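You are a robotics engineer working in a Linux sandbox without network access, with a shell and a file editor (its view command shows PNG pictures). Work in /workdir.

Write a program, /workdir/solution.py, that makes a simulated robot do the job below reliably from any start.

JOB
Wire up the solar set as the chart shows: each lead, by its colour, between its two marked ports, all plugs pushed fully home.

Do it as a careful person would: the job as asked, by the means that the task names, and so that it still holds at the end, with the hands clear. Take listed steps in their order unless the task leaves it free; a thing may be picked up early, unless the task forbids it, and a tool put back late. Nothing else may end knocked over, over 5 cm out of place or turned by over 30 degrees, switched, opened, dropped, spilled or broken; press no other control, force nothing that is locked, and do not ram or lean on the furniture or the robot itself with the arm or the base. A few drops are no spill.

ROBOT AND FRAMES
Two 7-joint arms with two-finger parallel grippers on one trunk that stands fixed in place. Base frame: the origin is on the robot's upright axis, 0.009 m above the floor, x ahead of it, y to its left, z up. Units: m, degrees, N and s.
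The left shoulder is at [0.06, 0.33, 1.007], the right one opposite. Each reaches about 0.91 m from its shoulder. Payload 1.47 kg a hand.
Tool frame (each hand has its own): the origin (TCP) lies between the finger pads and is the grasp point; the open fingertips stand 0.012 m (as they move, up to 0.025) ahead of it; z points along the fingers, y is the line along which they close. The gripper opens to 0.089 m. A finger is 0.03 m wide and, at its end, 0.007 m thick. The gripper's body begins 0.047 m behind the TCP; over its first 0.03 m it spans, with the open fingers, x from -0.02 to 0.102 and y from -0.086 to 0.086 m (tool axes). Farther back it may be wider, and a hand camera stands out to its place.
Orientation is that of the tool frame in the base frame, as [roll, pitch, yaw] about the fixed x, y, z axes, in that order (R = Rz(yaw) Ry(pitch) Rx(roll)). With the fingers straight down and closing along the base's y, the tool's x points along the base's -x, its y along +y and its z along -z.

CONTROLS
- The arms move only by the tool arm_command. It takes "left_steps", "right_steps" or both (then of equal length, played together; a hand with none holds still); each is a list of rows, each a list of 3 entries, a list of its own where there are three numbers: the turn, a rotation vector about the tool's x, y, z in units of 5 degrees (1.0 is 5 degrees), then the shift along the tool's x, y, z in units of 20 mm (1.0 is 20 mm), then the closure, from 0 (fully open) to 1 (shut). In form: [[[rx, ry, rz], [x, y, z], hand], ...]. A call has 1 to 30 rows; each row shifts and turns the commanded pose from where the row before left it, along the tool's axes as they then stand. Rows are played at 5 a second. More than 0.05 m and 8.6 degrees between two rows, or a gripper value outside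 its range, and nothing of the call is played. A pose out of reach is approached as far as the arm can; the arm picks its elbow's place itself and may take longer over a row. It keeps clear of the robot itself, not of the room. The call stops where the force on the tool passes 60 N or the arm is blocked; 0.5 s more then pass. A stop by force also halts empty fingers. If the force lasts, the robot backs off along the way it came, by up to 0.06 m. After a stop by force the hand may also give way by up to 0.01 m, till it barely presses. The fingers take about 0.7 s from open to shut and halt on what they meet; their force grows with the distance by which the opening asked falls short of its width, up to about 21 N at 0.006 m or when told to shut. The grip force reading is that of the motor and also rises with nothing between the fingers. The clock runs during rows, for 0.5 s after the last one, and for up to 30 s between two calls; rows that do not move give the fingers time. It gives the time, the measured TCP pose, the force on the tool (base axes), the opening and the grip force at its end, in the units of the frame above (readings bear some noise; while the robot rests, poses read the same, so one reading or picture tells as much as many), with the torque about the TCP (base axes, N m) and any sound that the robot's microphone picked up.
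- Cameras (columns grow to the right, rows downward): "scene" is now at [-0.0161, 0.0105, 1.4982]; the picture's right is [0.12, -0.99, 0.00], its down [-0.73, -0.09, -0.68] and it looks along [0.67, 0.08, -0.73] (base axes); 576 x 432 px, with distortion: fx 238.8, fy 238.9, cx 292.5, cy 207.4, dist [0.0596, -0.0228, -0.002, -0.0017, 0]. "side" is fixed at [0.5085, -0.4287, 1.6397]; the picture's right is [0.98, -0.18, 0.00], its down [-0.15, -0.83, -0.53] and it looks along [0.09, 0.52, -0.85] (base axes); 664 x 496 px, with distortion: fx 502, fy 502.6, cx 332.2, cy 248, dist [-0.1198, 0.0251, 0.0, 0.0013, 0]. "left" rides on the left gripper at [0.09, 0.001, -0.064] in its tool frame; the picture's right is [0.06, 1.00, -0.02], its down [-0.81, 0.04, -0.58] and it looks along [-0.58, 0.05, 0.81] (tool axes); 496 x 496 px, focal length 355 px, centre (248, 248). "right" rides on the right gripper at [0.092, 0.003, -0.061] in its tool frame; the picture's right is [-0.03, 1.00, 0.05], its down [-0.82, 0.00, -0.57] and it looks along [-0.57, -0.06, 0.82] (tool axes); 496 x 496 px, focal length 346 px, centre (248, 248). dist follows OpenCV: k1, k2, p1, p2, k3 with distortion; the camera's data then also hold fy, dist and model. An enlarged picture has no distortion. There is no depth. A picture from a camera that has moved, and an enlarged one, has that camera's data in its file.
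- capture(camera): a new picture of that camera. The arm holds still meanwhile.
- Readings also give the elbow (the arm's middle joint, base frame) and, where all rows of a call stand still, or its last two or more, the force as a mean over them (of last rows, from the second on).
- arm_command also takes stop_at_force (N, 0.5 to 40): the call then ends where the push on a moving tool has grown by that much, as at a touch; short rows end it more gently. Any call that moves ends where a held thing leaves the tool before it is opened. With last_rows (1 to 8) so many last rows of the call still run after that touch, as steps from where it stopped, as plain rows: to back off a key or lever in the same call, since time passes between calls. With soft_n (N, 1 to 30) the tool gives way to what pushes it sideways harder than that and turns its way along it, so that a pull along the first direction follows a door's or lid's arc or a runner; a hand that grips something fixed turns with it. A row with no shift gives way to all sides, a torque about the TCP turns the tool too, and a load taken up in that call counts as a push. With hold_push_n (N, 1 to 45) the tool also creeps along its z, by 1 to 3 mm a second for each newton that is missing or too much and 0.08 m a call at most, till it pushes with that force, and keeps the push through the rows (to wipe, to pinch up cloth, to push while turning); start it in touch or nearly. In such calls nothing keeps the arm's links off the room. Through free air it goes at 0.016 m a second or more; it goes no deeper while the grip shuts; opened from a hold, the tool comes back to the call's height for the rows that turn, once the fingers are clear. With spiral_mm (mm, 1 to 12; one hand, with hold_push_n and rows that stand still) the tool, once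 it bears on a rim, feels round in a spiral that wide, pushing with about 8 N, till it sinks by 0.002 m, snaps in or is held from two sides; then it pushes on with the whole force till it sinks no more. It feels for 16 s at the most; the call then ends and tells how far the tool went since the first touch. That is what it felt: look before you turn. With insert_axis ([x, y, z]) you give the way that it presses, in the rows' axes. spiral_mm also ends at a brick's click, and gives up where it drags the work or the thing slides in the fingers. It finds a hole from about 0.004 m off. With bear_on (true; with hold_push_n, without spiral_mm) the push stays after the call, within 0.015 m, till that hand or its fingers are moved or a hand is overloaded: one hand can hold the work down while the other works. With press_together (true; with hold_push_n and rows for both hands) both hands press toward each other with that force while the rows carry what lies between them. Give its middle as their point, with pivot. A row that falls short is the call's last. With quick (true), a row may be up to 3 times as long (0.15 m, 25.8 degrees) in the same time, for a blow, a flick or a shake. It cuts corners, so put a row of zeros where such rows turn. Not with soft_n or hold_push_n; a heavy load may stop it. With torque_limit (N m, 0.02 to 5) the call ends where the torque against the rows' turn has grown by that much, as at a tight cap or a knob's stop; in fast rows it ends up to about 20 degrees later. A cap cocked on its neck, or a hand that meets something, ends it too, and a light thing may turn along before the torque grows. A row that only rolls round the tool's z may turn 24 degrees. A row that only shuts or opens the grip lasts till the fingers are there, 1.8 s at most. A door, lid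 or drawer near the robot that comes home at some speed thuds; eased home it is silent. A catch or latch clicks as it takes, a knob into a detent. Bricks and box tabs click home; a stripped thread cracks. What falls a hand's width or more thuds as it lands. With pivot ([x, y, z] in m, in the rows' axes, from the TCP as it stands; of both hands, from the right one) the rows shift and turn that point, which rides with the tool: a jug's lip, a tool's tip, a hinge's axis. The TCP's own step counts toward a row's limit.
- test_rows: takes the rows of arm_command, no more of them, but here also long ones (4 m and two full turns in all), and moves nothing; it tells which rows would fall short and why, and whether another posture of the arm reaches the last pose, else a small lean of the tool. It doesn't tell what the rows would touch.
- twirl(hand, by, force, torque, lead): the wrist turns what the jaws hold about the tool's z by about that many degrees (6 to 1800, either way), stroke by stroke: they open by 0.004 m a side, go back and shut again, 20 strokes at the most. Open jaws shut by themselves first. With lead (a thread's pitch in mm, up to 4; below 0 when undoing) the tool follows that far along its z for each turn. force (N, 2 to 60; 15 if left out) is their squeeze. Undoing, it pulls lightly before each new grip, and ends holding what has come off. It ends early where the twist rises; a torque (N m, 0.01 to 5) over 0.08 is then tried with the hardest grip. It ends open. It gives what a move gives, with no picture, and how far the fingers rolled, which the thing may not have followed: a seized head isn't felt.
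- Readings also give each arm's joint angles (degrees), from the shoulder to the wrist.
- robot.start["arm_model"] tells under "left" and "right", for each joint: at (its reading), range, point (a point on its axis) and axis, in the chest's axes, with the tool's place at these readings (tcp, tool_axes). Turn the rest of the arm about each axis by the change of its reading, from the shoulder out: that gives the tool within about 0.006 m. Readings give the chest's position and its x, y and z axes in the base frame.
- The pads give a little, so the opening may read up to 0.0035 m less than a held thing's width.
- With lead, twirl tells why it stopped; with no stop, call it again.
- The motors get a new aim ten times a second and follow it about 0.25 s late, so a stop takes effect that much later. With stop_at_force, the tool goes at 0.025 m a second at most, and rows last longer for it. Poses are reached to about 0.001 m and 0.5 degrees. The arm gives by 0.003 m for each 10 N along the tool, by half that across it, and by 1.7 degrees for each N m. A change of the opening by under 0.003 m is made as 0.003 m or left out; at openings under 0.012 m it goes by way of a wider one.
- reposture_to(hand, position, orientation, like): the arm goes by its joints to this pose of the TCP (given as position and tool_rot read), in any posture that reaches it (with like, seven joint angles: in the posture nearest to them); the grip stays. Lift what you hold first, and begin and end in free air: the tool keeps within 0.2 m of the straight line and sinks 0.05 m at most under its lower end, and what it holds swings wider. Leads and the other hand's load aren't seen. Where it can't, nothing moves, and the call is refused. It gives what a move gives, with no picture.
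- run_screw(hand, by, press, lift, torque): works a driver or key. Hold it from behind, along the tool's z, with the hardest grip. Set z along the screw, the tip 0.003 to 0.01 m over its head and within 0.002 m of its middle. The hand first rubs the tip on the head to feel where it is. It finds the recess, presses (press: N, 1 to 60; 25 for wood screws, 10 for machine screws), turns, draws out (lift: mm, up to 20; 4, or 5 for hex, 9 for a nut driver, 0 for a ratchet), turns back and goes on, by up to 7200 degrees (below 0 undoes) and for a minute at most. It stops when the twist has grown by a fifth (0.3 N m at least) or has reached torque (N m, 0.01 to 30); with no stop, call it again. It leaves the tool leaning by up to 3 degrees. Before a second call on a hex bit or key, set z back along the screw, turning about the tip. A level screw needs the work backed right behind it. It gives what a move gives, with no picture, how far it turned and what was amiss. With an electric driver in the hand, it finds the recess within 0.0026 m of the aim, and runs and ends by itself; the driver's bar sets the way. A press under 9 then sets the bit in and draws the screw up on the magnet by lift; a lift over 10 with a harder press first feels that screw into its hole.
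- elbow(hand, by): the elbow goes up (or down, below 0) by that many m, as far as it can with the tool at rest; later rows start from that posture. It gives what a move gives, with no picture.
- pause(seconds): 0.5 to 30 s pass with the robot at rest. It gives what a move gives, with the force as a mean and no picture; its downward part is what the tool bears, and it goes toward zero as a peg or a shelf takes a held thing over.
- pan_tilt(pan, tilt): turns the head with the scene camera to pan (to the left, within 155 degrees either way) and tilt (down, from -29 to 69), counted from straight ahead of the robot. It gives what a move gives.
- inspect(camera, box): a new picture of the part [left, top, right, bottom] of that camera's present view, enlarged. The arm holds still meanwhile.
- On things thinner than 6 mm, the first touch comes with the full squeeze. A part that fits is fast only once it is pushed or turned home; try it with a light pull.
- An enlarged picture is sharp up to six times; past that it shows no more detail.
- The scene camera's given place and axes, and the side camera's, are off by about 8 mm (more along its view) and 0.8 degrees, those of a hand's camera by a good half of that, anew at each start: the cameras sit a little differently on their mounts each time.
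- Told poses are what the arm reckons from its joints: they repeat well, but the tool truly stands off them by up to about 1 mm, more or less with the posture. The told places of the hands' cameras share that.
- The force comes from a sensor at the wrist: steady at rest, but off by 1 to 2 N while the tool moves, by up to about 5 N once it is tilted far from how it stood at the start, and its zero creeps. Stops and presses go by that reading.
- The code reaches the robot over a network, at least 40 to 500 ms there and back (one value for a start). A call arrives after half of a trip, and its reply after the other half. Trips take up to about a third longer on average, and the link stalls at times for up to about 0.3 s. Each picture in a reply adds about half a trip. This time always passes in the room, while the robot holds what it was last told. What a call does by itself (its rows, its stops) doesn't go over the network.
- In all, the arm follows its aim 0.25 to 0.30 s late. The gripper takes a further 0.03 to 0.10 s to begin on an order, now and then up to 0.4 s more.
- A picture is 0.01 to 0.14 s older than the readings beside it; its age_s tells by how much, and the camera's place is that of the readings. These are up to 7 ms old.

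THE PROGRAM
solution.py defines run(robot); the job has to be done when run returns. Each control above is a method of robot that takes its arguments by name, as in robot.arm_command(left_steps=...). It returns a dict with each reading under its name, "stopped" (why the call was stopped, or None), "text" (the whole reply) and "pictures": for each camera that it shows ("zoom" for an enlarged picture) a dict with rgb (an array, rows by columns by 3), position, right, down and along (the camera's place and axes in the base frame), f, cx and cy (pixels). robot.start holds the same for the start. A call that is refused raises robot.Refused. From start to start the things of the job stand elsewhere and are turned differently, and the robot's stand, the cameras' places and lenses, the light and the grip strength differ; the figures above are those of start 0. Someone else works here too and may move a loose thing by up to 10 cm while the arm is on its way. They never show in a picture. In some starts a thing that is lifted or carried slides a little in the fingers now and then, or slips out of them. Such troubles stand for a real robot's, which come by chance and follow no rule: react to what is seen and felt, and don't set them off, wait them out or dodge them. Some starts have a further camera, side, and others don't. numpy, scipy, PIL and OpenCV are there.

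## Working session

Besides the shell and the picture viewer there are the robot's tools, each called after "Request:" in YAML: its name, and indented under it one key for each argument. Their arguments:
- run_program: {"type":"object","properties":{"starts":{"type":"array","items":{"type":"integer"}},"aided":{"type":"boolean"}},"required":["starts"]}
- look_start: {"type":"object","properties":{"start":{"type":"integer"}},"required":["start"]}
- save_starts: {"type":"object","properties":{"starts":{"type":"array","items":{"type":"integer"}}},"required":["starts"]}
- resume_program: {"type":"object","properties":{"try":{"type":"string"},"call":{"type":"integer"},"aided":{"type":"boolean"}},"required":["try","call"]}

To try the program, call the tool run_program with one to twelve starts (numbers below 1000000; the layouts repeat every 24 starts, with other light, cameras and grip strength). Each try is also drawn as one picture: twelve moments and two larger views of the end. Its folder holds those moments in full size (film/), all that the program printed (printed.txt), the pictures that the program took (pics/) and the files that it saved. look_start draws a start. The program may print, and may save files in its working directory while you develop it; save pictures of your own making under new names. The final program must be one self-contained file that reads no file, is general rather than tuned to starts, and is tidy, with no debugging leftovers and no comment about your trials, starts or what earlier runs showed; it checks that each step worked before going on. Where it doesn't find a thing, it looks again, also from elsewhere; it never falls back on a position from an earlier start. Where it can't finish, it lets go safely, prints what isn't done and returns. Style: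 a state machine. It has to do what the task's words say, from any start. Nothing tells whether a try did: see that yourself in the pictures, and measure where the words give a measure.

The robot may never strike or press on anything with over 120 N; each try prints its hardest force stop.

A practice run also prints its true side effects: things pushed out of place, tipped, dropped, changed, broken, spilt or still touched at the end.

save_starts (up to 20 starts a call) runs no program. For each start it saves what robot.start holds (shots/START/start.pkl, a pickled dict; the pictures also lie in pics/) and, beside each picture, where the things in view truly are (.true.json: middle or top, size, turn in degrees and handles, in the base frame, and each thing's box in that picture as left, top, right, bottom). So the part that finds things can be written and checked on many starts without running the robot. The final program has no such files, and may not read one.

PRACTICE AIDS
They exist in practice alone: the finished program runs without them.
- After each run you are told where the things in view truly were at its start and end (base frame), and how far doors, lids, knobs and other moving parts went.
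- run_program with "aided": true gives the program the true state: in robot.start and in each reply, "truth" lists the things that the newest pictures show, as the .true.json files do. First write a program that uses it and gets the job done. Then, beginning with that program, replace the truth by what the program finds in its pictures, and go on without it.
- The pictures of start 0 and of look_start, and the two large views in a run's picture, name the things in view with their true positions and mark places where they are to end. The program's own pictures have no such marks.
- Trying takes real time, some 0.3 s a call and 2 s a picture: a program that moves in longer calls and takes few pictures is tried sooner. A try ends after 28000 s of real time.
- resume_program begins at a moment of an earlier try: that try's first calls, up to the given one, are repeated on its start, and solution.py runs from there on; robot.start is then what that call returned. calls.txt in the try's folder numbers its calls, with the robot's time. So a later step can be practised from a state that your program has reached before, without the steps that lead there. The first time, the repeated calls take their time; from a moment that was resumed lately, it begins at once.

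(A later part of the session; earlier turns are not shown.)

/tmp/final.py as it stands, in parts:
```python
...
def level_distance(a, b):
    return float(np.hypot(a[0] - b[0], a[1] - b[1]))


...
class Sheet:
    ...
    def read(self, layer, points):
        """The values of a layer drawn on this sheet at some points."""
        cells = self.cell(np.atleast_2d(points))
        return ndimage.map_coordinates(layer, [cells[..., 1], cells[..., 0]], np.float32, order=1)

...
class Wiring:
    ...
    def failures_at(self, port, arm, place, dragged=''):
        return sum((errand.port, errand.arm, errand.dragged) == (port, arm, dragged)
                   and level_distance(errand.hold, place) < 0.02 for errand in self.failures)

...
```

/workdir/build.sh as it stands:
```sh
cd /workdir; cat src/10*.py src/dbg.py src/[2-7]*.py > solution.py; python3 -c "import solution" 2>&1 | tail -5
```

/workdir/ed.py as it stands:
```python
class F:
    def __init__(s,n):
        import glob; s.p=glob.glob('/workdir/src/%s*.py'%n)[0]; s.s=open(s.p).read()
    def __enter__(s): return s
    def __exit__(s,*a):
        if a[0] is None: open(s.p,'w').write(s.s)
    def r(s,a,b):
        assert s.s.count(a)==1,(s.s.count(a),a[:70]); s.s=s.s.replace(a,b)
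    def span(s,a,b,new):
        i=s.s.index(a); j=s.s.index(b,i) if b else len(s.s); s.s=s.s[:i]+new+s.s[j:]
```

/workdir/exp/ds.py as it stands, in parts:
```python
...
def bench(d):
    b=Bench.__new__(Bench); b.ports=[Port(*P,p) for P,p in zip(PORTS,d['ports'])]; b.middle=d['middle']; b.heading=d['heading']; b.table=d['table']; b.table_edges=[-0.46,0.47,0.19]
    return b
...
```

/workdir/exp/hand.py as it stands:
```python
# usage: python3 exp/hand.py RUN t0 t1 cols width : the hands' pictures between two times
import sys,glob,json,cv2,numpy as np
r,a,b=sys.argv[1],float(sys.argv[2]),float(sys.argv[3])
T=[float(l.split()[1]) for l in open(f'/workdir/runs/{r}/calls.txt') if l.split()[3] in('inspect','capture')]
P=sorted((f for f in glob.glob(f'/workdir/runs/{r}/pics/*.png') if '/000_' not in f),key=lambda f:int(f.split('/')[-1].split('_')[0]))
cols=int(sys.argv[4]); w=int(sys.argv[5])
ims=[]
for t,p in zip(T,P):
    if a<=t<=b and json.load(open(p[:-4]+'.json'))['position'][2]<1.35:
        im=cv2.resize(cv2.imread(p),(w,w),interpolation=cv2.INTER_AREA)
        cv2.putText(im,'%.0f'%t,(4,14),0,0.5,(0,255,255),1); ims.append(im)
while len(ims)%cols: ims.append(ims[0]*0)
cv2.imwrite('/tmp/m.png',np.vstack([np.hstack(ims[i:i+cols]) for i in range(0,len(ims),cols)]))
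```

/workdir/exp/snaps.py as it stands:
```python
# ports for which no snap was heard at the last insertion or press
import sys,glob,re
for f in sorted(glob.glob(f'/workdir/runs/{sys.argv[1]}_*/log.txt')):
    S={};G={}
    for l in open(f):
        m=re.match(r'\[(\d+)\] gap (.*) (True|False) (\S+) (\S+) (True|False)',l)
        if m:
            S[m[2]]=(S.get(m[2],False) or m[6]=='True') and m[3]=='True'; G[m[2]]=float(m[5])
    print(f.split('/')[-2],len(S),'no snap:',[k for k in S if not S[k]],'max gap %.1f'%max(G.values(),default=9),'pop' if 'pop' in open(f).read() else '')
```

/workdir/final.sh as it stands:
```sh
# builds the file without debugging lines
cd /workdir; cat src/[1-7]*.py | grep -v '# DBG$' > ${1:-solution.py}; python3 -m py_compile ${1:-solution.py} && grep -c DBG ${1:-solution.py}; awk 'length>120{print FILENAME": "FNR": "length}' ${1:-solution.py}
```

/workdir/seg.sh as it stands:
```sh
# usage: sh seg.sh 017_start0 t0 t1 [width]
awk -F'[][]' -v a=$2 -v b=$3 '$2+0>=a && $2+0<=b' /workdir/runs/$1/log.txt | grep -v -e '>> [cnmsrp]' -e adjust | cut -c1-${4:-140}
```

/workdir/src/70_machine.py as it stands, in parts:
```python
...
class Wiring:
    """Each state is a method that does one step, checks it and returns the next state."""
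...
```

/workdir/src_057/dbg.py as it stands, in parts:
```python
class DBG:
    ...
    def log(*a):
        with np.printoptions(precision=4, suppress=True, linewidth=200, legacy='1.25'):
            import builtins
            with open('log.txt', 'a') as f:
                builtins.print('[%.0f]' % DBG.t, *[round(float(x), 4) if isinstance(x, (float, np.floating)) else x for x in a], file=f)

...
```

```bash
cd /workdir; grep BUG runs/060*/log.txt | head -3; python3 tale.py 060; python3 exp/snaps.py 060; for r in 154 64 124; do echo "== $r"; grep -h -E " [ca]:" runs/060_start$r/steps.txt | sed -E 's/\([^)]*\)//g' | cut -c1-190; done; python3 - <<'E'
import glob,re,numpy as np
for pre in ('058','060'):
    d=[]
    for f in glob.glob(f'/workdir/runs/{pre}*/log.txt'):
        last=None;st=None
        for l in open(f):
            p=l.split()
            if len(p)>2 and p[1]=='>>': st=p[2]
            if len(p)==6 and p[1]=='hold':
                if st=='carry_plug': d.append(float(p[4])-last)
                last=float(p[4])
    print(pre,len(d),'repeatability sd %.2f max %.2f'%(np.std(d),np.abs(d).max()))
E
```

```text
124: 0dfan2.blu 1Tfan2 2Hfan 3Hfan 4Hfan!along 5dbat.P 6drad.bla 7Tout 8Tusb 9Trad 10Tlam 11Tlan 12Tfan rim5!into 13Tfan rim3!into 14Tfan rim5!into 15Tfan rim3!into 16Tcha 17Tsol 18Tbat 19Tfan rim5!into 20dfan.blu 21Tfan rim ROCK ROCK ROCK
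154: SEEK2 0dlam.gre 1drad.bla 2dcha.red 3dbat.red 4Trad 5Tusb!room 6Tbat 7Tusb!room 8Tout 9Tusb!room 10dusb.blu 11Tusb 12Tlam!room 13dlam.gre 14Tlam 15Tlan 16Tfan2 17Tsol 18Tcha 19Tfan!room 20dfan.blu 21Tfan
64: 0drad.bla 1dout.yel 2Tbat 3Tcha 4Trad 5Tusb!room 6dusb.P 7dsol.yel 8dfan2.blu 9Tout!room 10dout.P 11Tout 12dsol!lost 13dsol!lost 14dsol!lost 15Tusb 16dfan2.blu 17Tlam!room 18dlam.P^ 19Tlam!room 20dlam.P^ 21dlan.gre 22Tlam!room 23dlam.P^ 24Tlan 25Tlam!room 26dlam.P^ 27Tlam!room 28dlam.P^ 29dsol!lost 30Tlam!width 31dsol.yel 32Tsol 33Tlam!width 34Tlam rim5!into 35Tfan 36Tlam!room 37dlam.P^ {slip} 38Tlam!room 39Tfan2!room 40dlam.blu!missed 41dfan2.gre 42Tfan2 43Tlam
060_start124 10 no snap: [] max gap 0.3 
060_start154 10 no snap: [] max gap 0.4 
060_start64 10 no snap: [] max gap 0.3 
== 154
[363] RADPOW c: 5.5/2N 4.5/4N 3.5/5N 2.5/6N 0.9/6N* -0.0/9N*
[624] BATUSB a: 7.5/0N 6.1/2N 4.3/4N 3.1/4N 0.9/4N* -0.4/7N*
== 64
[466] RADPOW c: 6.2/3N 5.7/6N 5.2/9N 5.1/10N 4.2/12N 4.0/15N 0.8/13N* -0.4/16N*
[872] BATUSB a: 7.3/2N 6.7/4N 6.2/6N 4.9/8N 4.2/9N 2.5/9N 0.9/9N* 0.3/14N*
== 124
[640] BATUSB a: 8.3/3N 7.5/4N 6.7/7N 5.9/10N 5.9/13N 4.5/13N 4.1/14N 4.0/19N 4.1/21N 1.5/19N 0.1/20N* 0.1/23N*
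[709] RADPOW c: 6.7/3N 5.9/5N 5.6/6N 5.3/9N 3.9/10N 3.7/14N 3.4/16N 0.0/10N* -0.1/16N*
058 121 repeatability sd 0.31 max 0.90
060 36 repeatability sd 0.31 max 0.90
```

```bash
cd /workdir && grep -E "hold |aside|pushed|SETBACK|take_plug|width |rock" runs/060_start124/log.txt | awk -F'[][]' '$2>850' | grep -v -E "choose" | cut -c1-80 | awk '/take_plug/{p=/FAN/} p' | tr '\n' ';' | sed 's/;\[[0-9]*\] >> take_plug/\n&/g' | sed -E 's/\[[0-9]+\] (pushed|hold)/\1/g; s/ \[\]//g' | cut -c1-520; grep BATFAN runs/060_start124/steps.txt | cut -c1-170 | head -12
```

```text
[898] >> take_plug ('HOUSE BATTERY FAN', 'left');hold -0.15 0.0121 0.5288 0;[916] width 0.0121 0.012 0.0275 1.0 [0.3 1.1 2.1] 0.0 0.0 False;hold 0.15 0.0121 0.5289 0;[925] aside round 0.02 -0.06 0.5289;pushed 9.3148;hold 0.3 0.0121 0.3802 0;pushed 7.4862;hold 0.0 0.0121 0.3802 0;pushed 8.6746;hold -0.3 0.0121 0.3795 0;pushed 8.99;hold 0.0 0.0121 0.3795 0;pushed 9.185;hold 0.45 0.0121 0.3806 0;[987] SETBACK the blue plug did not go into HOUSE BATTERY FAN 
;[1007] >> take_plug ('HOUSE BATTERY FAN', 'right');hold 1.2 0.0121 -0.4881 0;[1027] width 0.0121 0.0122 0.027 1.0 [-0.4 -0.6  0.1] 0.0 0.0 False;hold -0.15 0.0121 -0.4881 0;[1033] aside round -0.14 -0.3 -0.4881;pushed 9.1745;hold -0.15 0.0121 -0.4883 0;pushed 8.519;hold 0.15 0.0121 -0.1882 0;pushed 9.0338;hold -0.15 0.0121 -0.1887 0;[1074] SETBACK the blue plug did not go into HOUSE BATTERY FAN 
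;[1094] >> take_plug ('HOUSE BATTERY FAN', 'left');hold 0.15 0.0121 0.3375 0;[1115] width 0.0121 0.0122 0.0272 1.0 [-0.2  0.3  0.2] 0.0 0.0 False;hold 0.15 0.0121 0.6381 0;[1122] aside round 0.24 1.14 0.6381;pushed 8.7199;hold -0.0 0.0121 0.1881 0;pushed 8.681;hold -0.0 0.0121 0.6381 0;pushed 8.3249;hold -0.3 0.0121 0.4892 0;pushed 9.0101;hold 0.15 0.0121 0.3391 0;pushed 8.8572;hold -0.0 0.0121 0.6391 0;[1174] SETBACK the blue plug did not go into HOUSE BATTERY FAN 
;[1193] >> take_plug ('HOUSE BATTERY FAN', 'right');hold 0.6 0.0121 -0.45 0;[1217] width 0.0121 0.0121 0.0271 1.0 [-0.3 -0.2 -0.2] 0.0 0.0 False;hold 0.15 0.0121 -0.15 0;[1223] aside round 0.1 -0.12 -0.15;pushed 8.9831;hold 0.15 0.0121 -0.6004 0;pushed 7.3347;hold -0.45 0.0121 -0.3009 0;pushed 9.3842;hold 0.45 0.0121 -0.6012 -2;[1266] SETBACK the blue plug did not go into HOUSE BATTERY FAN 
;[1563] >> take_plug ('HOUSE BATTERY FAN', 'left');hold 0.75 0.0121 0.15 0;[1582] width 0.0121 0.0121 0.027 1.0 [-0.4  0.5 -0.5] 0.0 0.0 False;hold 0.45 0.0121 -0.2978 0;[1588] aside round -0.18 0.16 -0.2978;pushed 8.8849;hold -0.15 0.0121 -0.1465 0;pushed 9.0051;hold -0.3 0.0121 -0.4433 0;pushed 9.2804;hold 0.15 0.0121 0.1553 0;pushed 9.1121;hold 0.0 0.0121 -0.2946 0;pushed 9.2827;hold 0.15 0.0121 -0.2954 0;[1640] SETBACK the blue plug did not go into HOUSE BATTERY FAN ;[1682] drag width 0.0121 [-0.7  0.3 -0.4]
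;[1761] >> take_plug ('HOUSE BATTERY FAN', 'right');hold 0.6 0.0121 -0.6361 0;[1778] width 0.0121 0.0122 0.0272 1.0 [ 0.1 -0.5 -0.2] 0.0 0.0 False;hold -0.0 0.0121 -0.4861 0;[1785] aside round -0.32 0.28 -0.4861;pushed 9.1913;hold -0.45 0.0121 -0.1873 0;[1820] rock 8 0 4.2347;[1832] rock 13 0 5.0114;[1845] rock 0 0 4.5387;pushed 0.2653 ['heard: snap'];
[930] BATFAN d: 9.2/4N(0.0,0.0|-1,-1) 9.2/7N(-0.1,0.1|-2,-1) 9.3/11N(0.1,-0.2|-2,-1)
[942] BATFAN d: 8.7/2N(0.0,0.0|-0,1) 8.7/7N(0.1,-0.1|-2,0) 7.5/9N(-0.8,-1.6|-1,0) 7.4/10N(-0.4,-1.8|-1,2) 7.5/14N(-0.6,-1.9|-0,2)
[957] BATFAN d: 8.8/3N(0.0,0.0|-0,-0) 8.8/6N(0.1,0.0|-1,-2) 8.7/9N(0.1,0.2|-1,-2)
[968] BATFAN d: 9.2/4N(0.0,0.0|-1,-0) 9.1/8N(0.0,0.1|-1,-1) 9.0/12N(0.1,0.3|-0,-1)
[980] BATFAN d: 9.3/4N(0.0,0.0|-1,-1) 9.2/8N(0.1,0.2|-1,-2)
[1039] BATFAN d: 9.2/4N(0.0,0.0|1,-1) 9.1/7N(0.1,0.0|2,-1) 9.2/9N(0.1,-0.3|0,0) 9.2/12N(-0.2,-0.2|1,-2) 9.2/15N(-0.1,-0.1|-0,-1)
[1053] BATFAN d: 8.7/3N(0.0,0.0|1,-0) 8.8/5N(-0.1,-0.1|0,1) 8.6/7N(-0.1,-0.2|-0,1) 8.5/9N(-0.1,-0.5|0,2)
[1066] BATFAN d: 9.1/4N(0.0,0.0|1,-1) 9.1/6N(0.1,-0.1|1,-2) 8.9/7N(-0.2,0.1|0,-0) 9.0/10N(-0.2,-0.2|-1,-0)
[1124] BATFAN d: 8.8/5N(0.0,0.0|-1,-1) 8.7/10N(-0.3,-0.1|-2,-2)
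[1133] BATFAN d: 8.6/2N(0.0,0.0|0,0) 8.7/8N(-0.0,-0.1|-2,-2)
[1144] BATFAN d: 8.4/2N(0.0,0.0|0,-0) 8.4/8N(0.1,0.2|0,-1) 8.4/11N(-0.1,0.0|-0,-2) 8.4/13N(0.2,0.1|1,0) 8.3/15N(-0.1,0.1|2,0)
[1156] BATFAN d: 9.0/5N(0.0,0.0|-1,-2) 9.0/9N(-0.2,-0.2|-2,-2)
```

```bash
cd /workdir && t=$(grep "take_plug ('HOUSE BATTERY FAN" runs/060_start124/log.txt | head -1 | tr -d '[]' | cut -d' ' -f1); python3 exp/hand.py 060_start124 $t $((t+205)) 6 310
```

```text
(no output)
```

View /tmp/m.png

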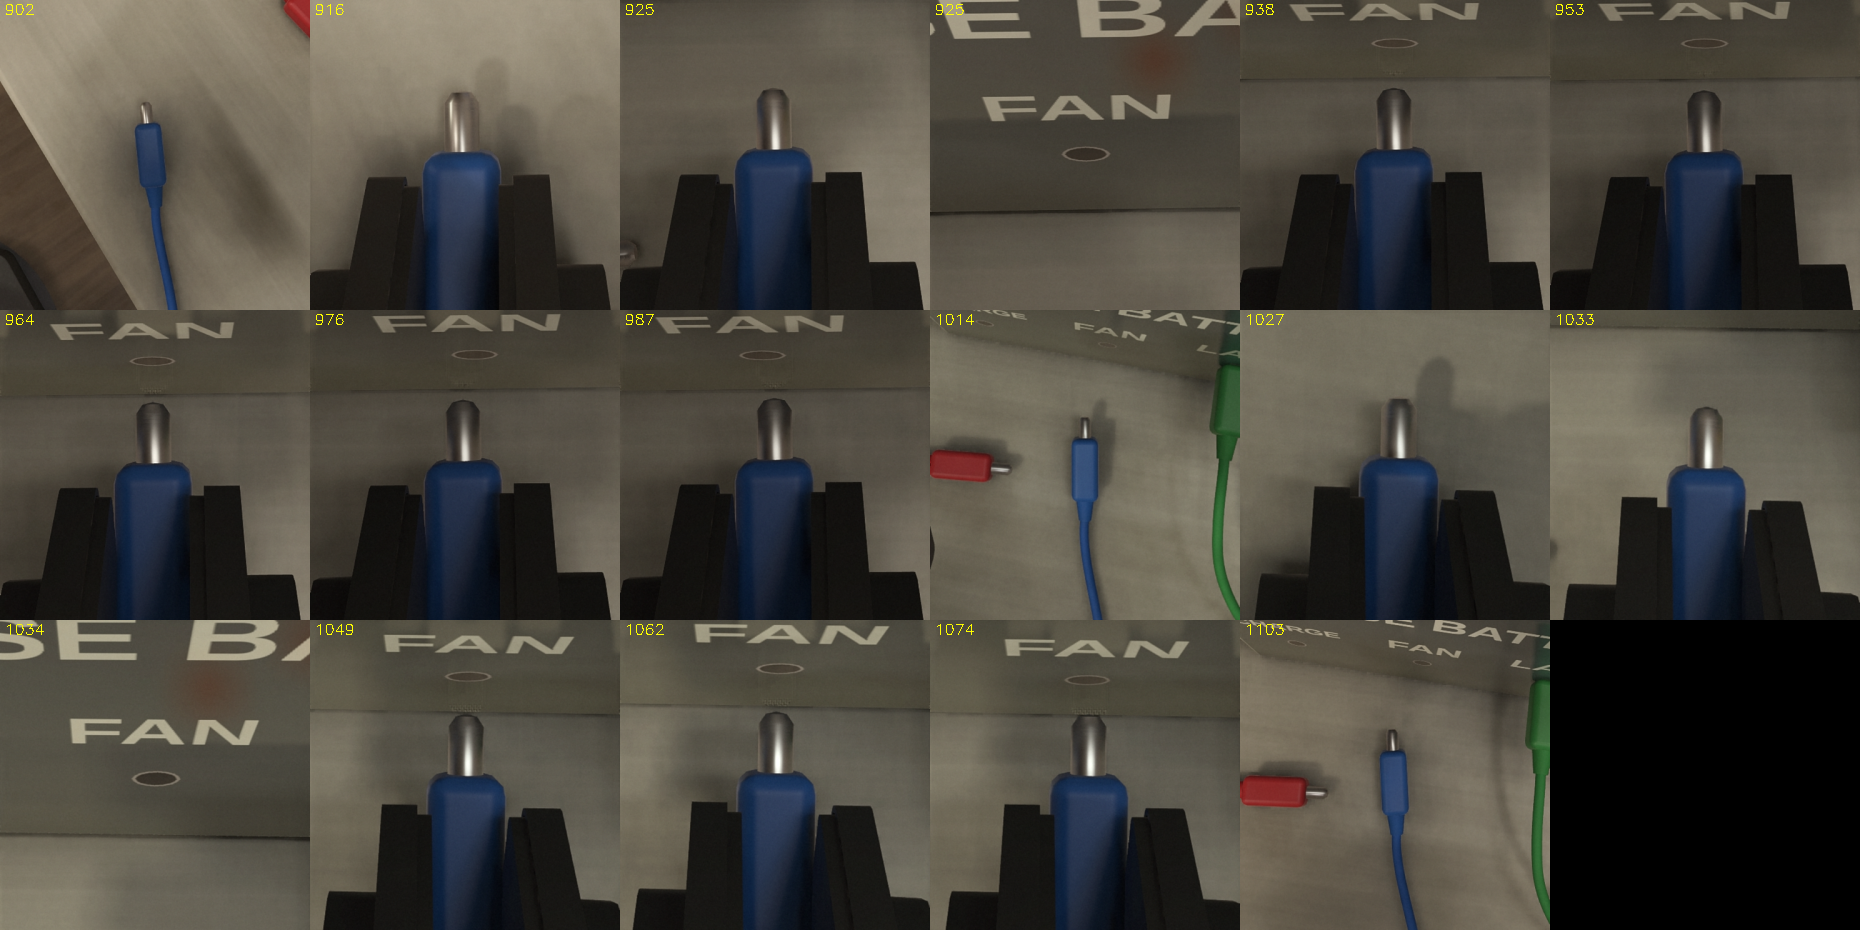

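```bash
cd /workdir && python3 - <<'E'
import glob,re
for f in sorted(glob.glob('/workdir/runs/0[4-6]*/log.txt')):
    seq=[];port=None
    def flush():
        if len([s for s in seq if s[0] in '0123456789-'])>2 or any(s.startswith('r') for s in seq): print(f.split('/')[3],t0,port,w,' '.join(seq))
    for l in open(f):
        p=l.split()
        if len(p)<2: continue
        if p[1]=='>>' and p[2]=='take_plug':
            flush(); seq=[]; port=l.split("'")[1][-13:]; t0=p[0]
        elif p[1]=='width': w=p[2]
        elif p[1]=='pushed': seq.append('%.1f'%float(p[2])+'*'*('snap' in l))
        elif p[1]=='rock': seq.append('r%s/%s@%.1f'%(p[2],p[3],float(p[4])) if len(p)>4 else 'r')
    flush()
E
```

```text
043_start74 [759] BIN FAN POWER 0.0124 10.4 10.3 9.6 10.7 10.5
043_start74 [937] BIN FAN POWER 0.0124 10.6 10.6 1.4*
043_start81 [932] R RADIO POWER 0.0128 10.2 10.1 10.0 10.2 10.1
043_start81 [1109] LANTERN POWER 0.0121 10.4 10.0 10.1 10.3 9.8
043_start81 [1290] LANTERN POWER 0.0121 10.2 10.1 10.0
043_start81 [1430] LANTERN POWER 0.0121 11.1 10.8 10.9 11.1 11.3
043_start88 [192] OLLER BATTERY 0.0129 7.9 9.0 0.3*
043_start92 [784] OLLER BATTERY 0.0137 7.3 7.2 2.5
045_start81 [985] LANTERN POWER 0.0121 7.7 9.2 0.4*
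046_start91 [700] R RADIO POWER 0.0123 6.5 6.0 6.4 6.3 5.8
046_start91 [1089] BIN FAN POWER 0.0123 8.8 8.7 8.6 8.8 8.3
046_start95 [617] R RADIO POWER 0.0127 4.4 6.4 -0.1*
046_start98 [949] BIN FAN POWER 0.0123 7.6 8.2 -0.8*
047_start112 [1244] OLLER BATTERY 0.0127 7.5 7.8 4.0
047_start113 [314] R RADIO POWER 0.014 6.6 6.7 0.0*
047_start82 [911] E BATTERY USB 0.0167 5.7 8.2 8.0 8.4 8.2
047_start82 [1027] E BATTERY USB 0.0167 7.7 9.0 8.2
047_start82 [1115] E BATTERY USB 0.0167 5.8 8.7 5.6 8.3 8.0
047_start82 [1242] E BATTERY USB 0.0167 5.9 8.4 8.6
047_start82 [1436] E BATTERY USB 0.0172 7.0 8.5 8.0 6.9 8.3
047_start82 [1600] E BATTERY USB 0.0167 5.5 8.4 8.3
047_start82 [1824] E BATTERY USB 0.0167 6.5 8.3 0.0*
047_start97 [288] R RADIO POWER 0.0129 4.7 6.6 4.6 6.7 6.9
047_start97 [1114] TROLLER SOLAR 0.0126 7.1 8.3 -3.2
048_start98 [469] OLLER BATTERY 0.0127 r6/0@5.7 -0.6*
049_start116 [908] TROLLER SOLAR 0.0129 r6/0@5.6 r11/0@13.9 -6.8*
052_start102 [1126] OLLER BATTERY 0.0125 7.9 9.2 7.6 0.0*
052_start106 [314] OLLER BATTERY 0.012 6.8 7.8 r8/0@5.2 -0.4*
052_start109 [230] ATTERY CHARGE 0.012 r8/0@6.5 -0.2*
052_start114 [718] E BATTERY FAN 0.0126 r8/0@4.8 -0.3*
055_start128 [1047] OLLER BATTERY 0.0128 7.2 7.3 r8/0@4.2 r13/0@6.1 r0/0@6.4 2.9 r8/0@0.0
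058_start133 [1065] TROLLER SOLAR 0.012 7.4 8.5 -0.1*
058_start139 [955] OLLER BATTERY 0.0124 8.8 10.0 1.1*
058_start140 [301] TROLLER SOLAR 0.0129 r8/0@5.4 -0.6*
058_start142 [433] ATTERY CHARGE 0.0127 r8/0@5.4 -0.6*
060_start124 [898] E BATTERY FAN 0.0121 9.3 7.5 8.7 9.0 9.2
060_start124 [1007] E BATTERY FAN 0.0121 9.2 8.5 9.0
060_start124 [1094] E BATTERY FAN 0.0121 8.7 8.7 8.3 9.0 8.9
060_start124 [1193] E BATTERY FAN 0.0121 9.0 7.3 9.4
060_start124 [1563] E BATTERY FAN 0.0121 8.9 9.0 9.3 9.1 9.3
060_start124 [1761] E BATTERY FAN 0.0121 9.2 r8/0@4.2 r13/0@5.0 r0/0@4.5 0.3*
060_start64 [1620]  BATTERY LAMP 0.0129 8.7 7.2 8.5 8.7 8.9
```

```bash
cd /workdir && python3 - <<'E'
from ed import F
with F('70') as f:
    f.r("        [(0, 0, 23), (0, -3.5, 15), (0, 3.5, 15)]]", "        [(0, 0, 23), (0, -3.5, 20), (0, 3.5, 20), (0, -5.5, 20)],\n        [(0, -2, 23), (0, 2, 23), (0, -4.5, 23), (0, -7, 20), (0, 0, 23)]]")
E
cat multi.py; ls runs/060_start124/snap_* | sed -n 10,20p | tr '\n' ' '; ls runs/060_start64/snap_1[56]* | tr '\n' ' '
```

```text
# usage: multi.py 'code' RUN:TIME ... : one solution that resumes any of these snapshots
import sys,glob,os
os.system('sh build.sh')
import solution
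S={}
for a in sys.argv[2:]:
    r,t=a.split(':'); f=[f for f in sorted(glob.glob(f'/workdir/runs/{r}/snap_*.pkl')) if int(f[-8:-4])<=int(t)][-1]
    solution.DBG.restore(None,f); t=solution.DBG.t; S[t]=f
    print(r,t,[l.strip() for l in open(f'runs/{r}/calls.txt') if abs(float(l.split()[1])-t)<0.35])
open('solution.py','a').write(f'''

def run(robot):
    S = {S!r}
    w = DBG.restore(robot, S[min(S, key=lambda t: abs(t - robot.start['t']))])
    w.bench.calibrations = {{a: itertools.count(1) for a in w.bench.arms}}
    w.find_ports = w.survey
    {sys.argv[1]}
    w.run()
''')
runs/060_start124/snap_0664.pkl runs/060_start124/snap_0732.pkl runs/060_start124/snap_0808.pkl runs/060_start124/snap_0881.pkl runs/060_start124/snap_1001.pkl runs/060_start124/snap_1088.pkl runs/060_start124/snap_1188.pkl runs/060_start124/snap_1281.pkl runs/060_start124/snap_1359.pkl runs/060_start124/snap_1423.pkl runs/060_start124/snap_1499.pkl runs/060_start64/snap_1561.pkl runs/060_start64/snap_1600.pkl 
```

```bash
cd /workdir && python3 multi.py '[setattr(p,"attempts",17 if p.missed_by else 99) for p in w.bench.ports]; w.next_check=lambda: (setattr(w,"errand",None), w.survey if any(not p.filled and p.attempts<20 for p in w.bench.ports) else None)[1]' 060_start124:1001 2>&1 | tail
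```

```text
060_start124 1001.2 ['747 1001.2 s arm_command']
```

Request:
resume_program:
  try: "060_start124"
  call: 747

```text
start 124: the program crashed; ended at 1004 s after 0 calls; force stops 0; side effects: none; picture: runs/061_start124/film.png
truly, at the start (base frame, m): yellow lead middle [0.649, 0.198, 0.743]; yellow plug middle [0.679, 0.337, 0.746], turned 4.0 degrees; yellow plug middle [0.627, 0.054, 0.746], turned 179.0 degrees; red lead middle [0.678, 0.038, 0.743]; red plug middle [0.676, 0.182, 0.746], turned 15.0 degrees; red plug middle [0.651, -0.102, 0.746], turned 153.0 degrees; blue lead middle [0.526, 0.01, 0.743]; blue plug middle [0.591, 0.26, 0.746], turned -68.0 degrees; blue plug middle [0.524, -0.255, 0.746], turned -135.0 degrees; green lead middle [0.564, -0.238, 0.743]; green plug middle [0.564, -0.04, 0.746], turned 2.0 degrees; green plug middle [0.529, -0.434, 0.746], turned 176.0 degrees; black lead middle [0.624, -0.324, 0.743]; black plug middle [0.675, -0.185, 0.745], turned -16.0 degrees; black plug middle [0.583, -0.463, 0.745], turned -179.0 degrees
truly, at the end (base frame, m): yellow lead middle [0.647, 0.205, 0.755]; yellow plug middle [0.738, 0.277, 0.78], turned -98.0 degrees; yellow plug middle [0.631, 0.068, 0.746], turned -173.0 degrees; red lead middle [0.631, 0.14, 0.745]; red plug middle [0.612, 0.282, 0.746], turned 14.0 degrees; red plug middle [0.651, -0.002, 0.746], turned 178.0 degrees; blue lead middle [0.547, -0.236, 0.755]; blue plug middle [0.587, -0.004, 0.749], turned -134.0 degrees; blue plug middle [0.63, -0.469, 0.779], turned -100.0 degrees; green lead middle [0.581, -0.225, 0.76]; green plug middle [0.682, -0.114, 0.78], turned -98.0 degrees; green plug middle [0.646, -0.361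, 0.78], turned -98.0 degrees; black lead middle [0.586, -0.207, 0.77]; black plug middle [0.674, -0.165, 0.779], turned -98.0 degrees; black plug middle [0.658, -0.262, 0.781], turned -97.0 degrees
Traceback (most recent call last):
  File "solution.py", line 2677, in run
    w.run()
    ~~~~~^^
  File "solution.py", line 1860, in run
    state = state()
  File "solution.py", line 1902, in survey
    DBG.snapshot(self)  # DBG
    ~~~~~~~~~~~~^^^^^^
  File "solution.py", line 290, in snapshot
    with open('snap_%04d.pkl' % DBG.t, 'wb') as f: P(f).dump((w, DBG.t))
                                                   ~~~~~~~~~^^^^^^^^^^^^
AttributeError: Can't get local object 'run.<locals>.<lambda>'
```

```bash
cd /workdir && cat > /tmp/code.txt <<'E'
[setattr(p,"attempts",17 if p.missed_by else 99) for p in w.bench.ports]; Wiring.next_check=lambda w: (setattr(w,"errand",None), w.survey if any(not p.filled and p.attempts<20 for p in w.bench.ports) else None)[1]
E
python3 multi.py "$(cat /tmp/code.txt)" 060_start124:1001 2>&1 | tail
```

```text
060_start124 1001.2 ['747 1001.2 s arm_command']
```

Request:
resume_program:
  try: "060_start124"
  call: 747

```text
start 124: the program ran to its end; ended at 1108 s after 86 calls; force stops 0; side effects: none; picture: runs/062_start124/film.png
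truly, at the start (base frame, m): yellow lead middle [0.649, 0.198, 0.743]; yellow plug middle [0.679, 0.337, 0.746], turned 4.0 degrees; yellow plug middle [0.627, 0.054, 0.746], turned 179.0 degrees; red lead middle [0.678, 0.038, 0.743]; red plug middle [0.676, 0.182, 0.746], turned 15.0 degrees; red plug middle [0.651, -0.102, 0.746], turned 153.0 degrees; blue lead middle [0.526, 0.01, 0.743]; blue plug middle [0.591, 0.26, 0.746], turned -68.0 degrees; blue plug middle [0.524, -0.255, 0.746], turned -135.0 degrees; green lead middle [0.564, -0.238, 0.743]; green plug middle [0.564, -0.04, 0.746], turned 2.0 degrees; green plug middle [0.529, -0.434, 0.746], turned 176.0 degrees; black lead middle [0.624, -0.324, 0.743]; black plug middle [0.675, -0.185, 0.745], turned -16.0 degrees; black plug middle [0.583, -0.463, 0.745], turned -179.0 degrees
truly, at the end (base frame, m): yellow lead middle [0.647, 0.205, 0.755]; yellow plug middle [0.738, 0.277, 0.78], turned -98.0 degrees; yellow plug middle [0.631, 0.068, 0.746], turned -173.0 degrees; red lead middle [0.631, 0.14, 0.745]; red plug middle [0.612, 0.282, 0.746], turned 14.0 degrees; red plug middle [0.651, -0.002, 0.746], turned 178.0 degrees; blue lead middle [0.574, -0.232, 0.759]; blue plug middle [0.689, -0.063, 0.78], turned 37.0 degrees; blue plug middle [0.63, -0.47, 0.779], turned -99.0 degrees; green lead middle [0.581, -0.225, 0.76]; green plug middle [0.682, -0.114, 0.78], turned -98.0 degrees; green plug middle [0.646, -0.361, 0.78], turned -98.0 degrees; black lead middle [0.587, -0.207, 0.767]; black plug middle [0.674, -0.165, 0.779], turned -98.0 degrees; black plug middle [0.658, -0.262, 0.781], turned -97.0 degrees
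```

```bash
cd /workdir && cut -c1-330 runs/062_start124/steps.txt; echo; grep -E "pushed|rock|gap|SETBACK" runs/062_start124/log.txt
```

```text
[1042] BATFAN d: 8.9/4N(0.0,0.0|1,-0) 8.8/8N(-0.1,0.1|0,-1) 8.9/10N(-0.4,-0.2|-2,0) 8.7/12N(0.1,0.2|-1,2) 8.9/15N(0.0,-0.1|-2,1)
[1056] BATFAN d: 8.5/3N(0.0,0.0|0,-0) 8.2/6N(-0.2,-0.2|0,-1) 7.4/9N(-0.2,-0.5|1,-0) 6.5/8N(-1.3,-1.7|-0,4) 6.3/13N(-0.9,-1.6|1,2) 6.0/14N(-1.1,-1.7|0,3) 5.3/17N(-1.2,-1.3|1,3) 5.1/18N(-0.9,-1.4|0,4) 4.4/22N(-1.1,-1.4|2,3) 4.1/25N(-1.2,-1.2|1,2)
[1070] BATFAN d: 3.8/11N(0.0,0.0|3,-4) 3.7/13N(0.0,0.0|1,-2) 3.6/20N(-0.1,0.1|3,-3) 3.6/22N(-0.2,0.1|2,-2) 3.5/25N(-0.4,0.2|2,-1)
[1079] BATFAN d: 3.8/11N(0.0,0.0|2,-2) 3.8/16N(0.1,0.0|3,-3) 3.7/16N(0.0,0.0|1,0) 3.7/23N(0.0,0.1|3,-2)
[1087] BATFAN d: 4.6/9N(0.0,0.0|2,-3) 4.6/12N(-0.3,0.1|2,-3) 4.5/15N(-0.2,0.0|2,-2) 4.5/17N(-0.2,0.0|1,-0) 2.6/17N(-0.2,0.0|1,-1) 0.3/15N(-0.2,-0.1|-2,1)* -0.1/18N(-0.2,-0.1|-1,2)*

[1049] pushed 8.8829 []
[1069] rock 8 0 4.5954
[1078] rock 13 0 5.2043
[1085] rock 0 0 4.9791
[1098] pushed 0.0463 ['heard: snap']
[1108] gap HOUSE BATTERY FAN True 139.0 -0.3764 True
```

```bash
cd /workdir && grep -B4 "no longer" runs/060_start64/log.txt | cut -c1-150 | head -16; grep -B4 "no longer" runs/058_start134/log.txt | cut -c1-150 | head -6;  grep -c "no longer" runs/05[2-8]*/log.txt | grep -v ":0"; grep -n "def survey" -A14 src/dbg.py | head -30
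```

```text
72:    def survey(w):
73-        DBG.save('survey', DBG.mark(w.view, sum(w.loose.values(), [])))
74-        DBG.log('pic', DBG.n)
75-
76-    @staticmethod
77-    def snapshot(w):
78-        import pickle
79-        class P(pickle.Pickler):
80-            def persistent_id(self, o):
81-                if o is w.bench.robot: return 'robot'
82-                if isinstance(o, type) and o.__module__ == DBG.__module__: return 'cls ' + o.__name__
83-                if isinstance(o, np.ndarray) and o.size > 20000: return 'none'
84-        with open('snap_%04d.pkl' % DBG.t, 'wb') as f: P(f).dump((w, DBG.t))
85-
86-    @staticmethod
```

```bash
cd /workdir && grep -n lost tale.py | cut -c1-250; grep -B3 "cannot be taken" runs/060_start64/log.txt | cut -c1-170 | head -20; grep -c "cannot be taken" runs/05[2-8]*/log.txt | grep -v ":0"; grep -B3 "cannot be taken" runs/058_start134/log.txt | grep pic
```

```text
13:            k=[v for k,v in {'no room':'room','no longer':'gone','cannot be taken':'lost','come down':'down','come along':'along','alone':'width','sit well':'sit','caught':'caught','missed':'missed','follow':'way','not go into':'into','not go home
[781] >> choose 
[781] choose [('yellow', 'SOLAR', 'l', 'T', 29.7), ('yellow', 'SOLAR', 'l', 'yel', 4.7), ('yellow', 'SOLAR', 'l', 'yel', 4.7), ('yellow', 'SOLAR', 'l', 'yel', 4.9), ('blu
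[781] >> drag_lead ('CHARGE CONTROLLER SOLAR', 'left')
[790] SETBACK the yellow lead cannot be taken where it was seen 
--
[796] >> choose 
[796] choose [('yellow', 'SOLAR', 'l', 'T', 26.9), ('yellow', 'SOLAR', 'r', 'yel', 5.0), ('yellow', 'SOLAR', 'l', 'yel', 5.4), ('yellow', 'SOLAR', 'l', 'yel', 5.6), ('blu
[796] >> drag_lead ('CHARGE CONTROLLER SOLAR', 'right')
[807] SETBACK the yellow lead cannot be taken where it was seen 
--
[813] >> choose 
[813] choose [('yellow', 'SOLAR', 'l', 'T', 23.6), ('yellow', 'SOLAR', 'l', 'yel', 5.3), ('yellow', 'SOLAR', 'l', 'yel', 5.3), ('yellow', 'SOLAR', 'l', 'yel', 6.4), ('blu
[813] >> drag_lead ('CHARGE CONTROLLER SOLAR', 'left')
[822] SETBACK the yellow lead cannot be taken where it was seen 
--
[1380] >> choose 
[1380] choose [('yellow', 'SOLAR', 'l', 'T', 18.8), ('yellow', 'SOLAR', 'l', 'yel', 8.6), ('yellow', 'SOLAR', 'l', 'yel', 7.1), ('yellow', 'SOLAR', 'l', 'yel', 8.6), ('bl
[1380] >> drag_lead ('CHARGE CONTROLLER SOLAR', 'left')
[1392] SETBACK the yellow lead cannot be taken where it was seen 
runs/055_start128/log.txt:2
runs/058_start134/log.txt:2
```

```bash
cd /workdir && sh seg.sh 060_start64 781 823 100 | grep -E "pic|near"; python3 - <<'E'
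import re,glob,cv2,numpy as np
def pics(r,ts):
    out=[]
    for l in open(f'runs/{r}/log.txt'):
        m=re.match(r'\[(\d+)\] pic (\d+)',l)
        if m and int(m[1]) in ts: out.append(int(m[2]))
    return out
rows=[]
L=open('runs/058_start134/log.txt').read().splitlines()
i=next(i for i,l in enumerate(L) if 'cannot be taken' in l)
t=[int(l[1:l.index(']')]) for l in L[:i] if '] pic' in l][-1]
for r,ts in (('060_start64',(781,796,1380)),('058_start134',(t,))):
    for n in pics(r,ts):
        a=cv2.imread(glob.glob(f'runs/{r}/d{n:03d}_*')[0]); b=cv2.imread(glob.glob(f'runs/{r}/d{n+1:03d}_*')[0])
        rows.append(np.hstack([cv2.resize(a,(1344,343)),cv2.resize(b,(343,343))]))
cv2.imwrite('/tmp/m.png',np.vstack(rows))
E
```

```text
[781] pic 29
[796] pic 31
[813] pic 33
```

View /tmp/m.png

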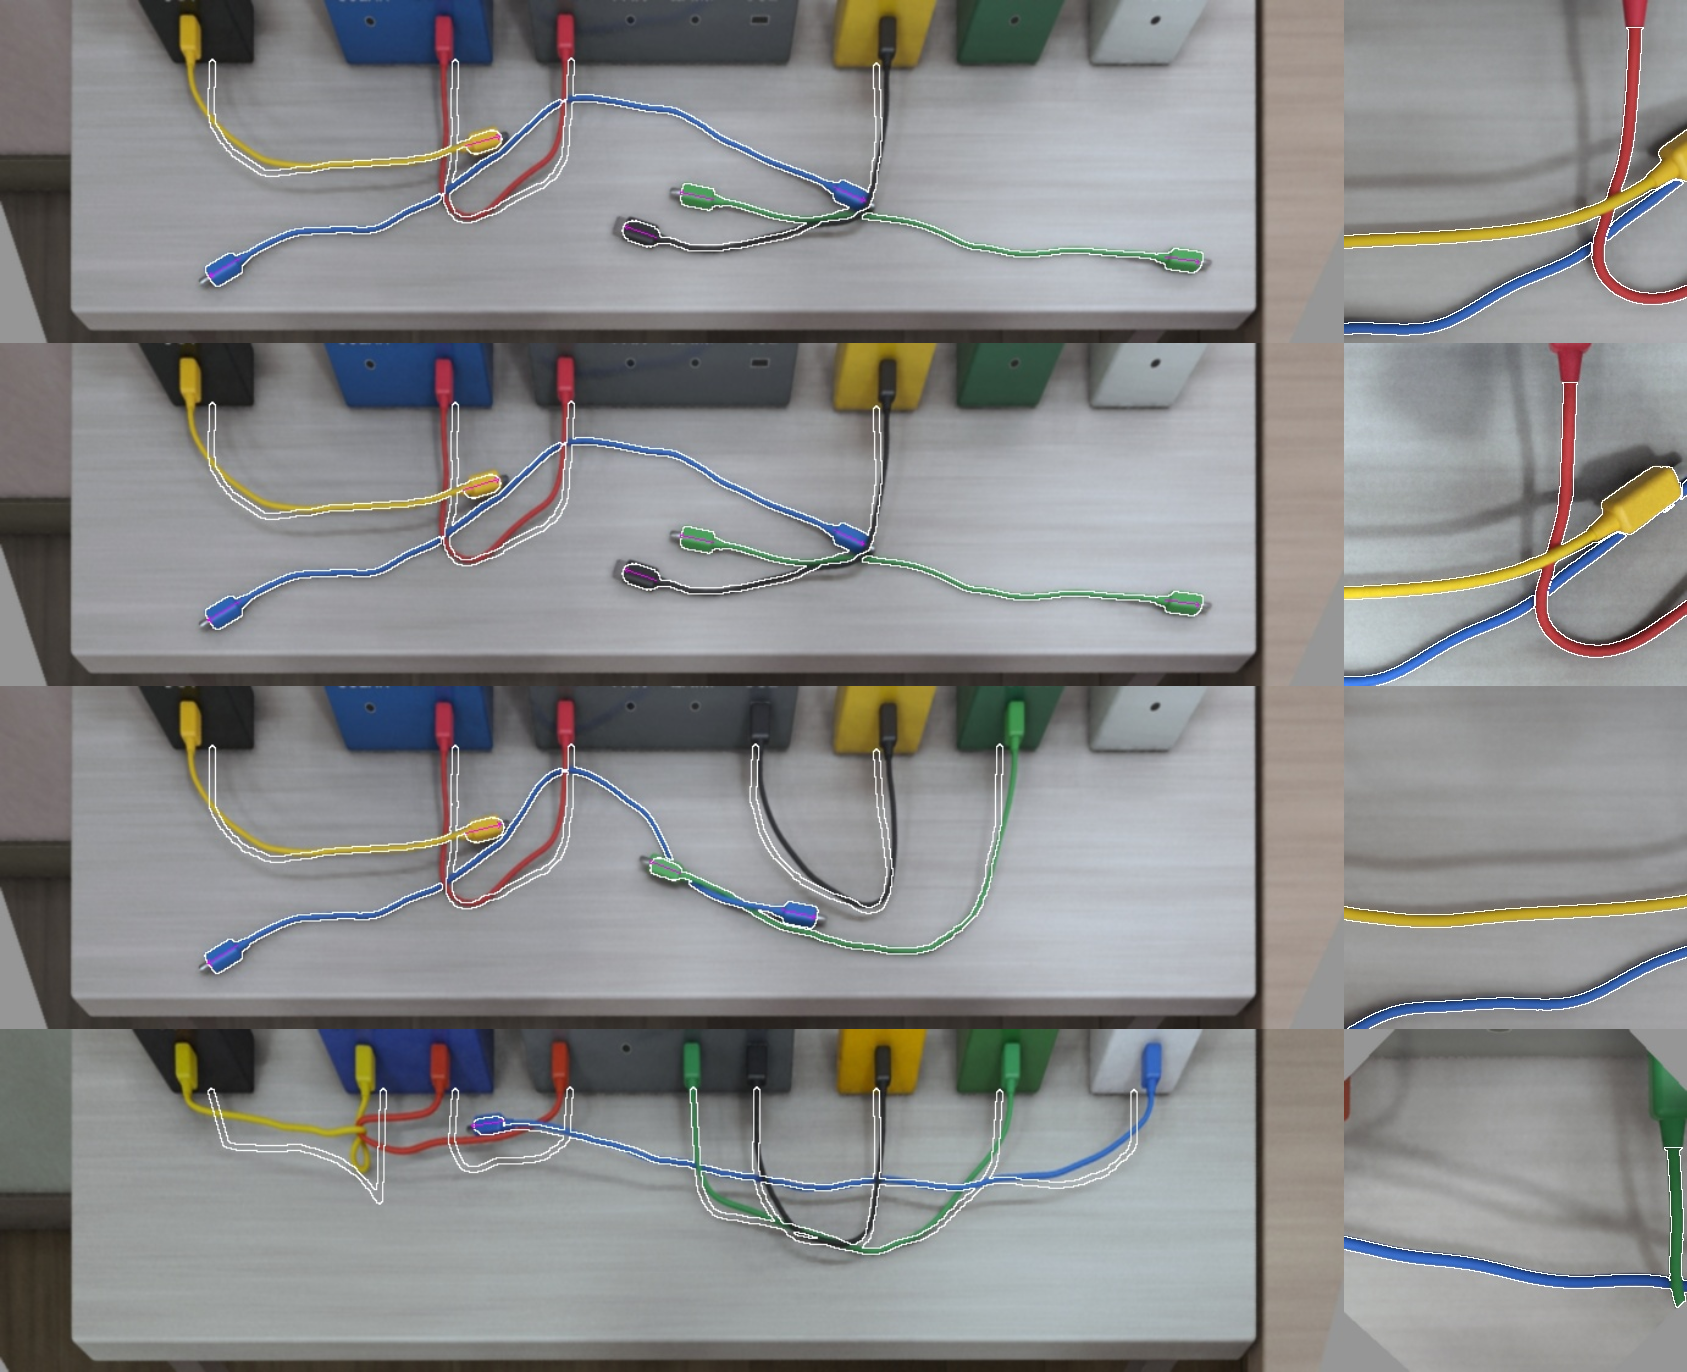

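```bash
cd /workdir && python3 - <<'E'
from ed import F
with F('70') as f:
    f.r('''            doubt = 0.035 if self.failures_at(errand.port, arm, hold, colour) else 0.014     # it may be in the air
''','''            miss = min((level_distance(point, hold) for point in cord), default=0)      # wide for a cord in the air
            doubt = 0.035 if self.failures_at(errand.port, arm, hold, colour) else np.clip(miss + 0.008, 0.014, 0.035)
''')
E
sh build.sh; sh final.sh /tmp/final.py; python3 exp/unused.py /tmp/final.py; rm -rf src_062; cp -r src src_062
```

```text
0
undefined []
```

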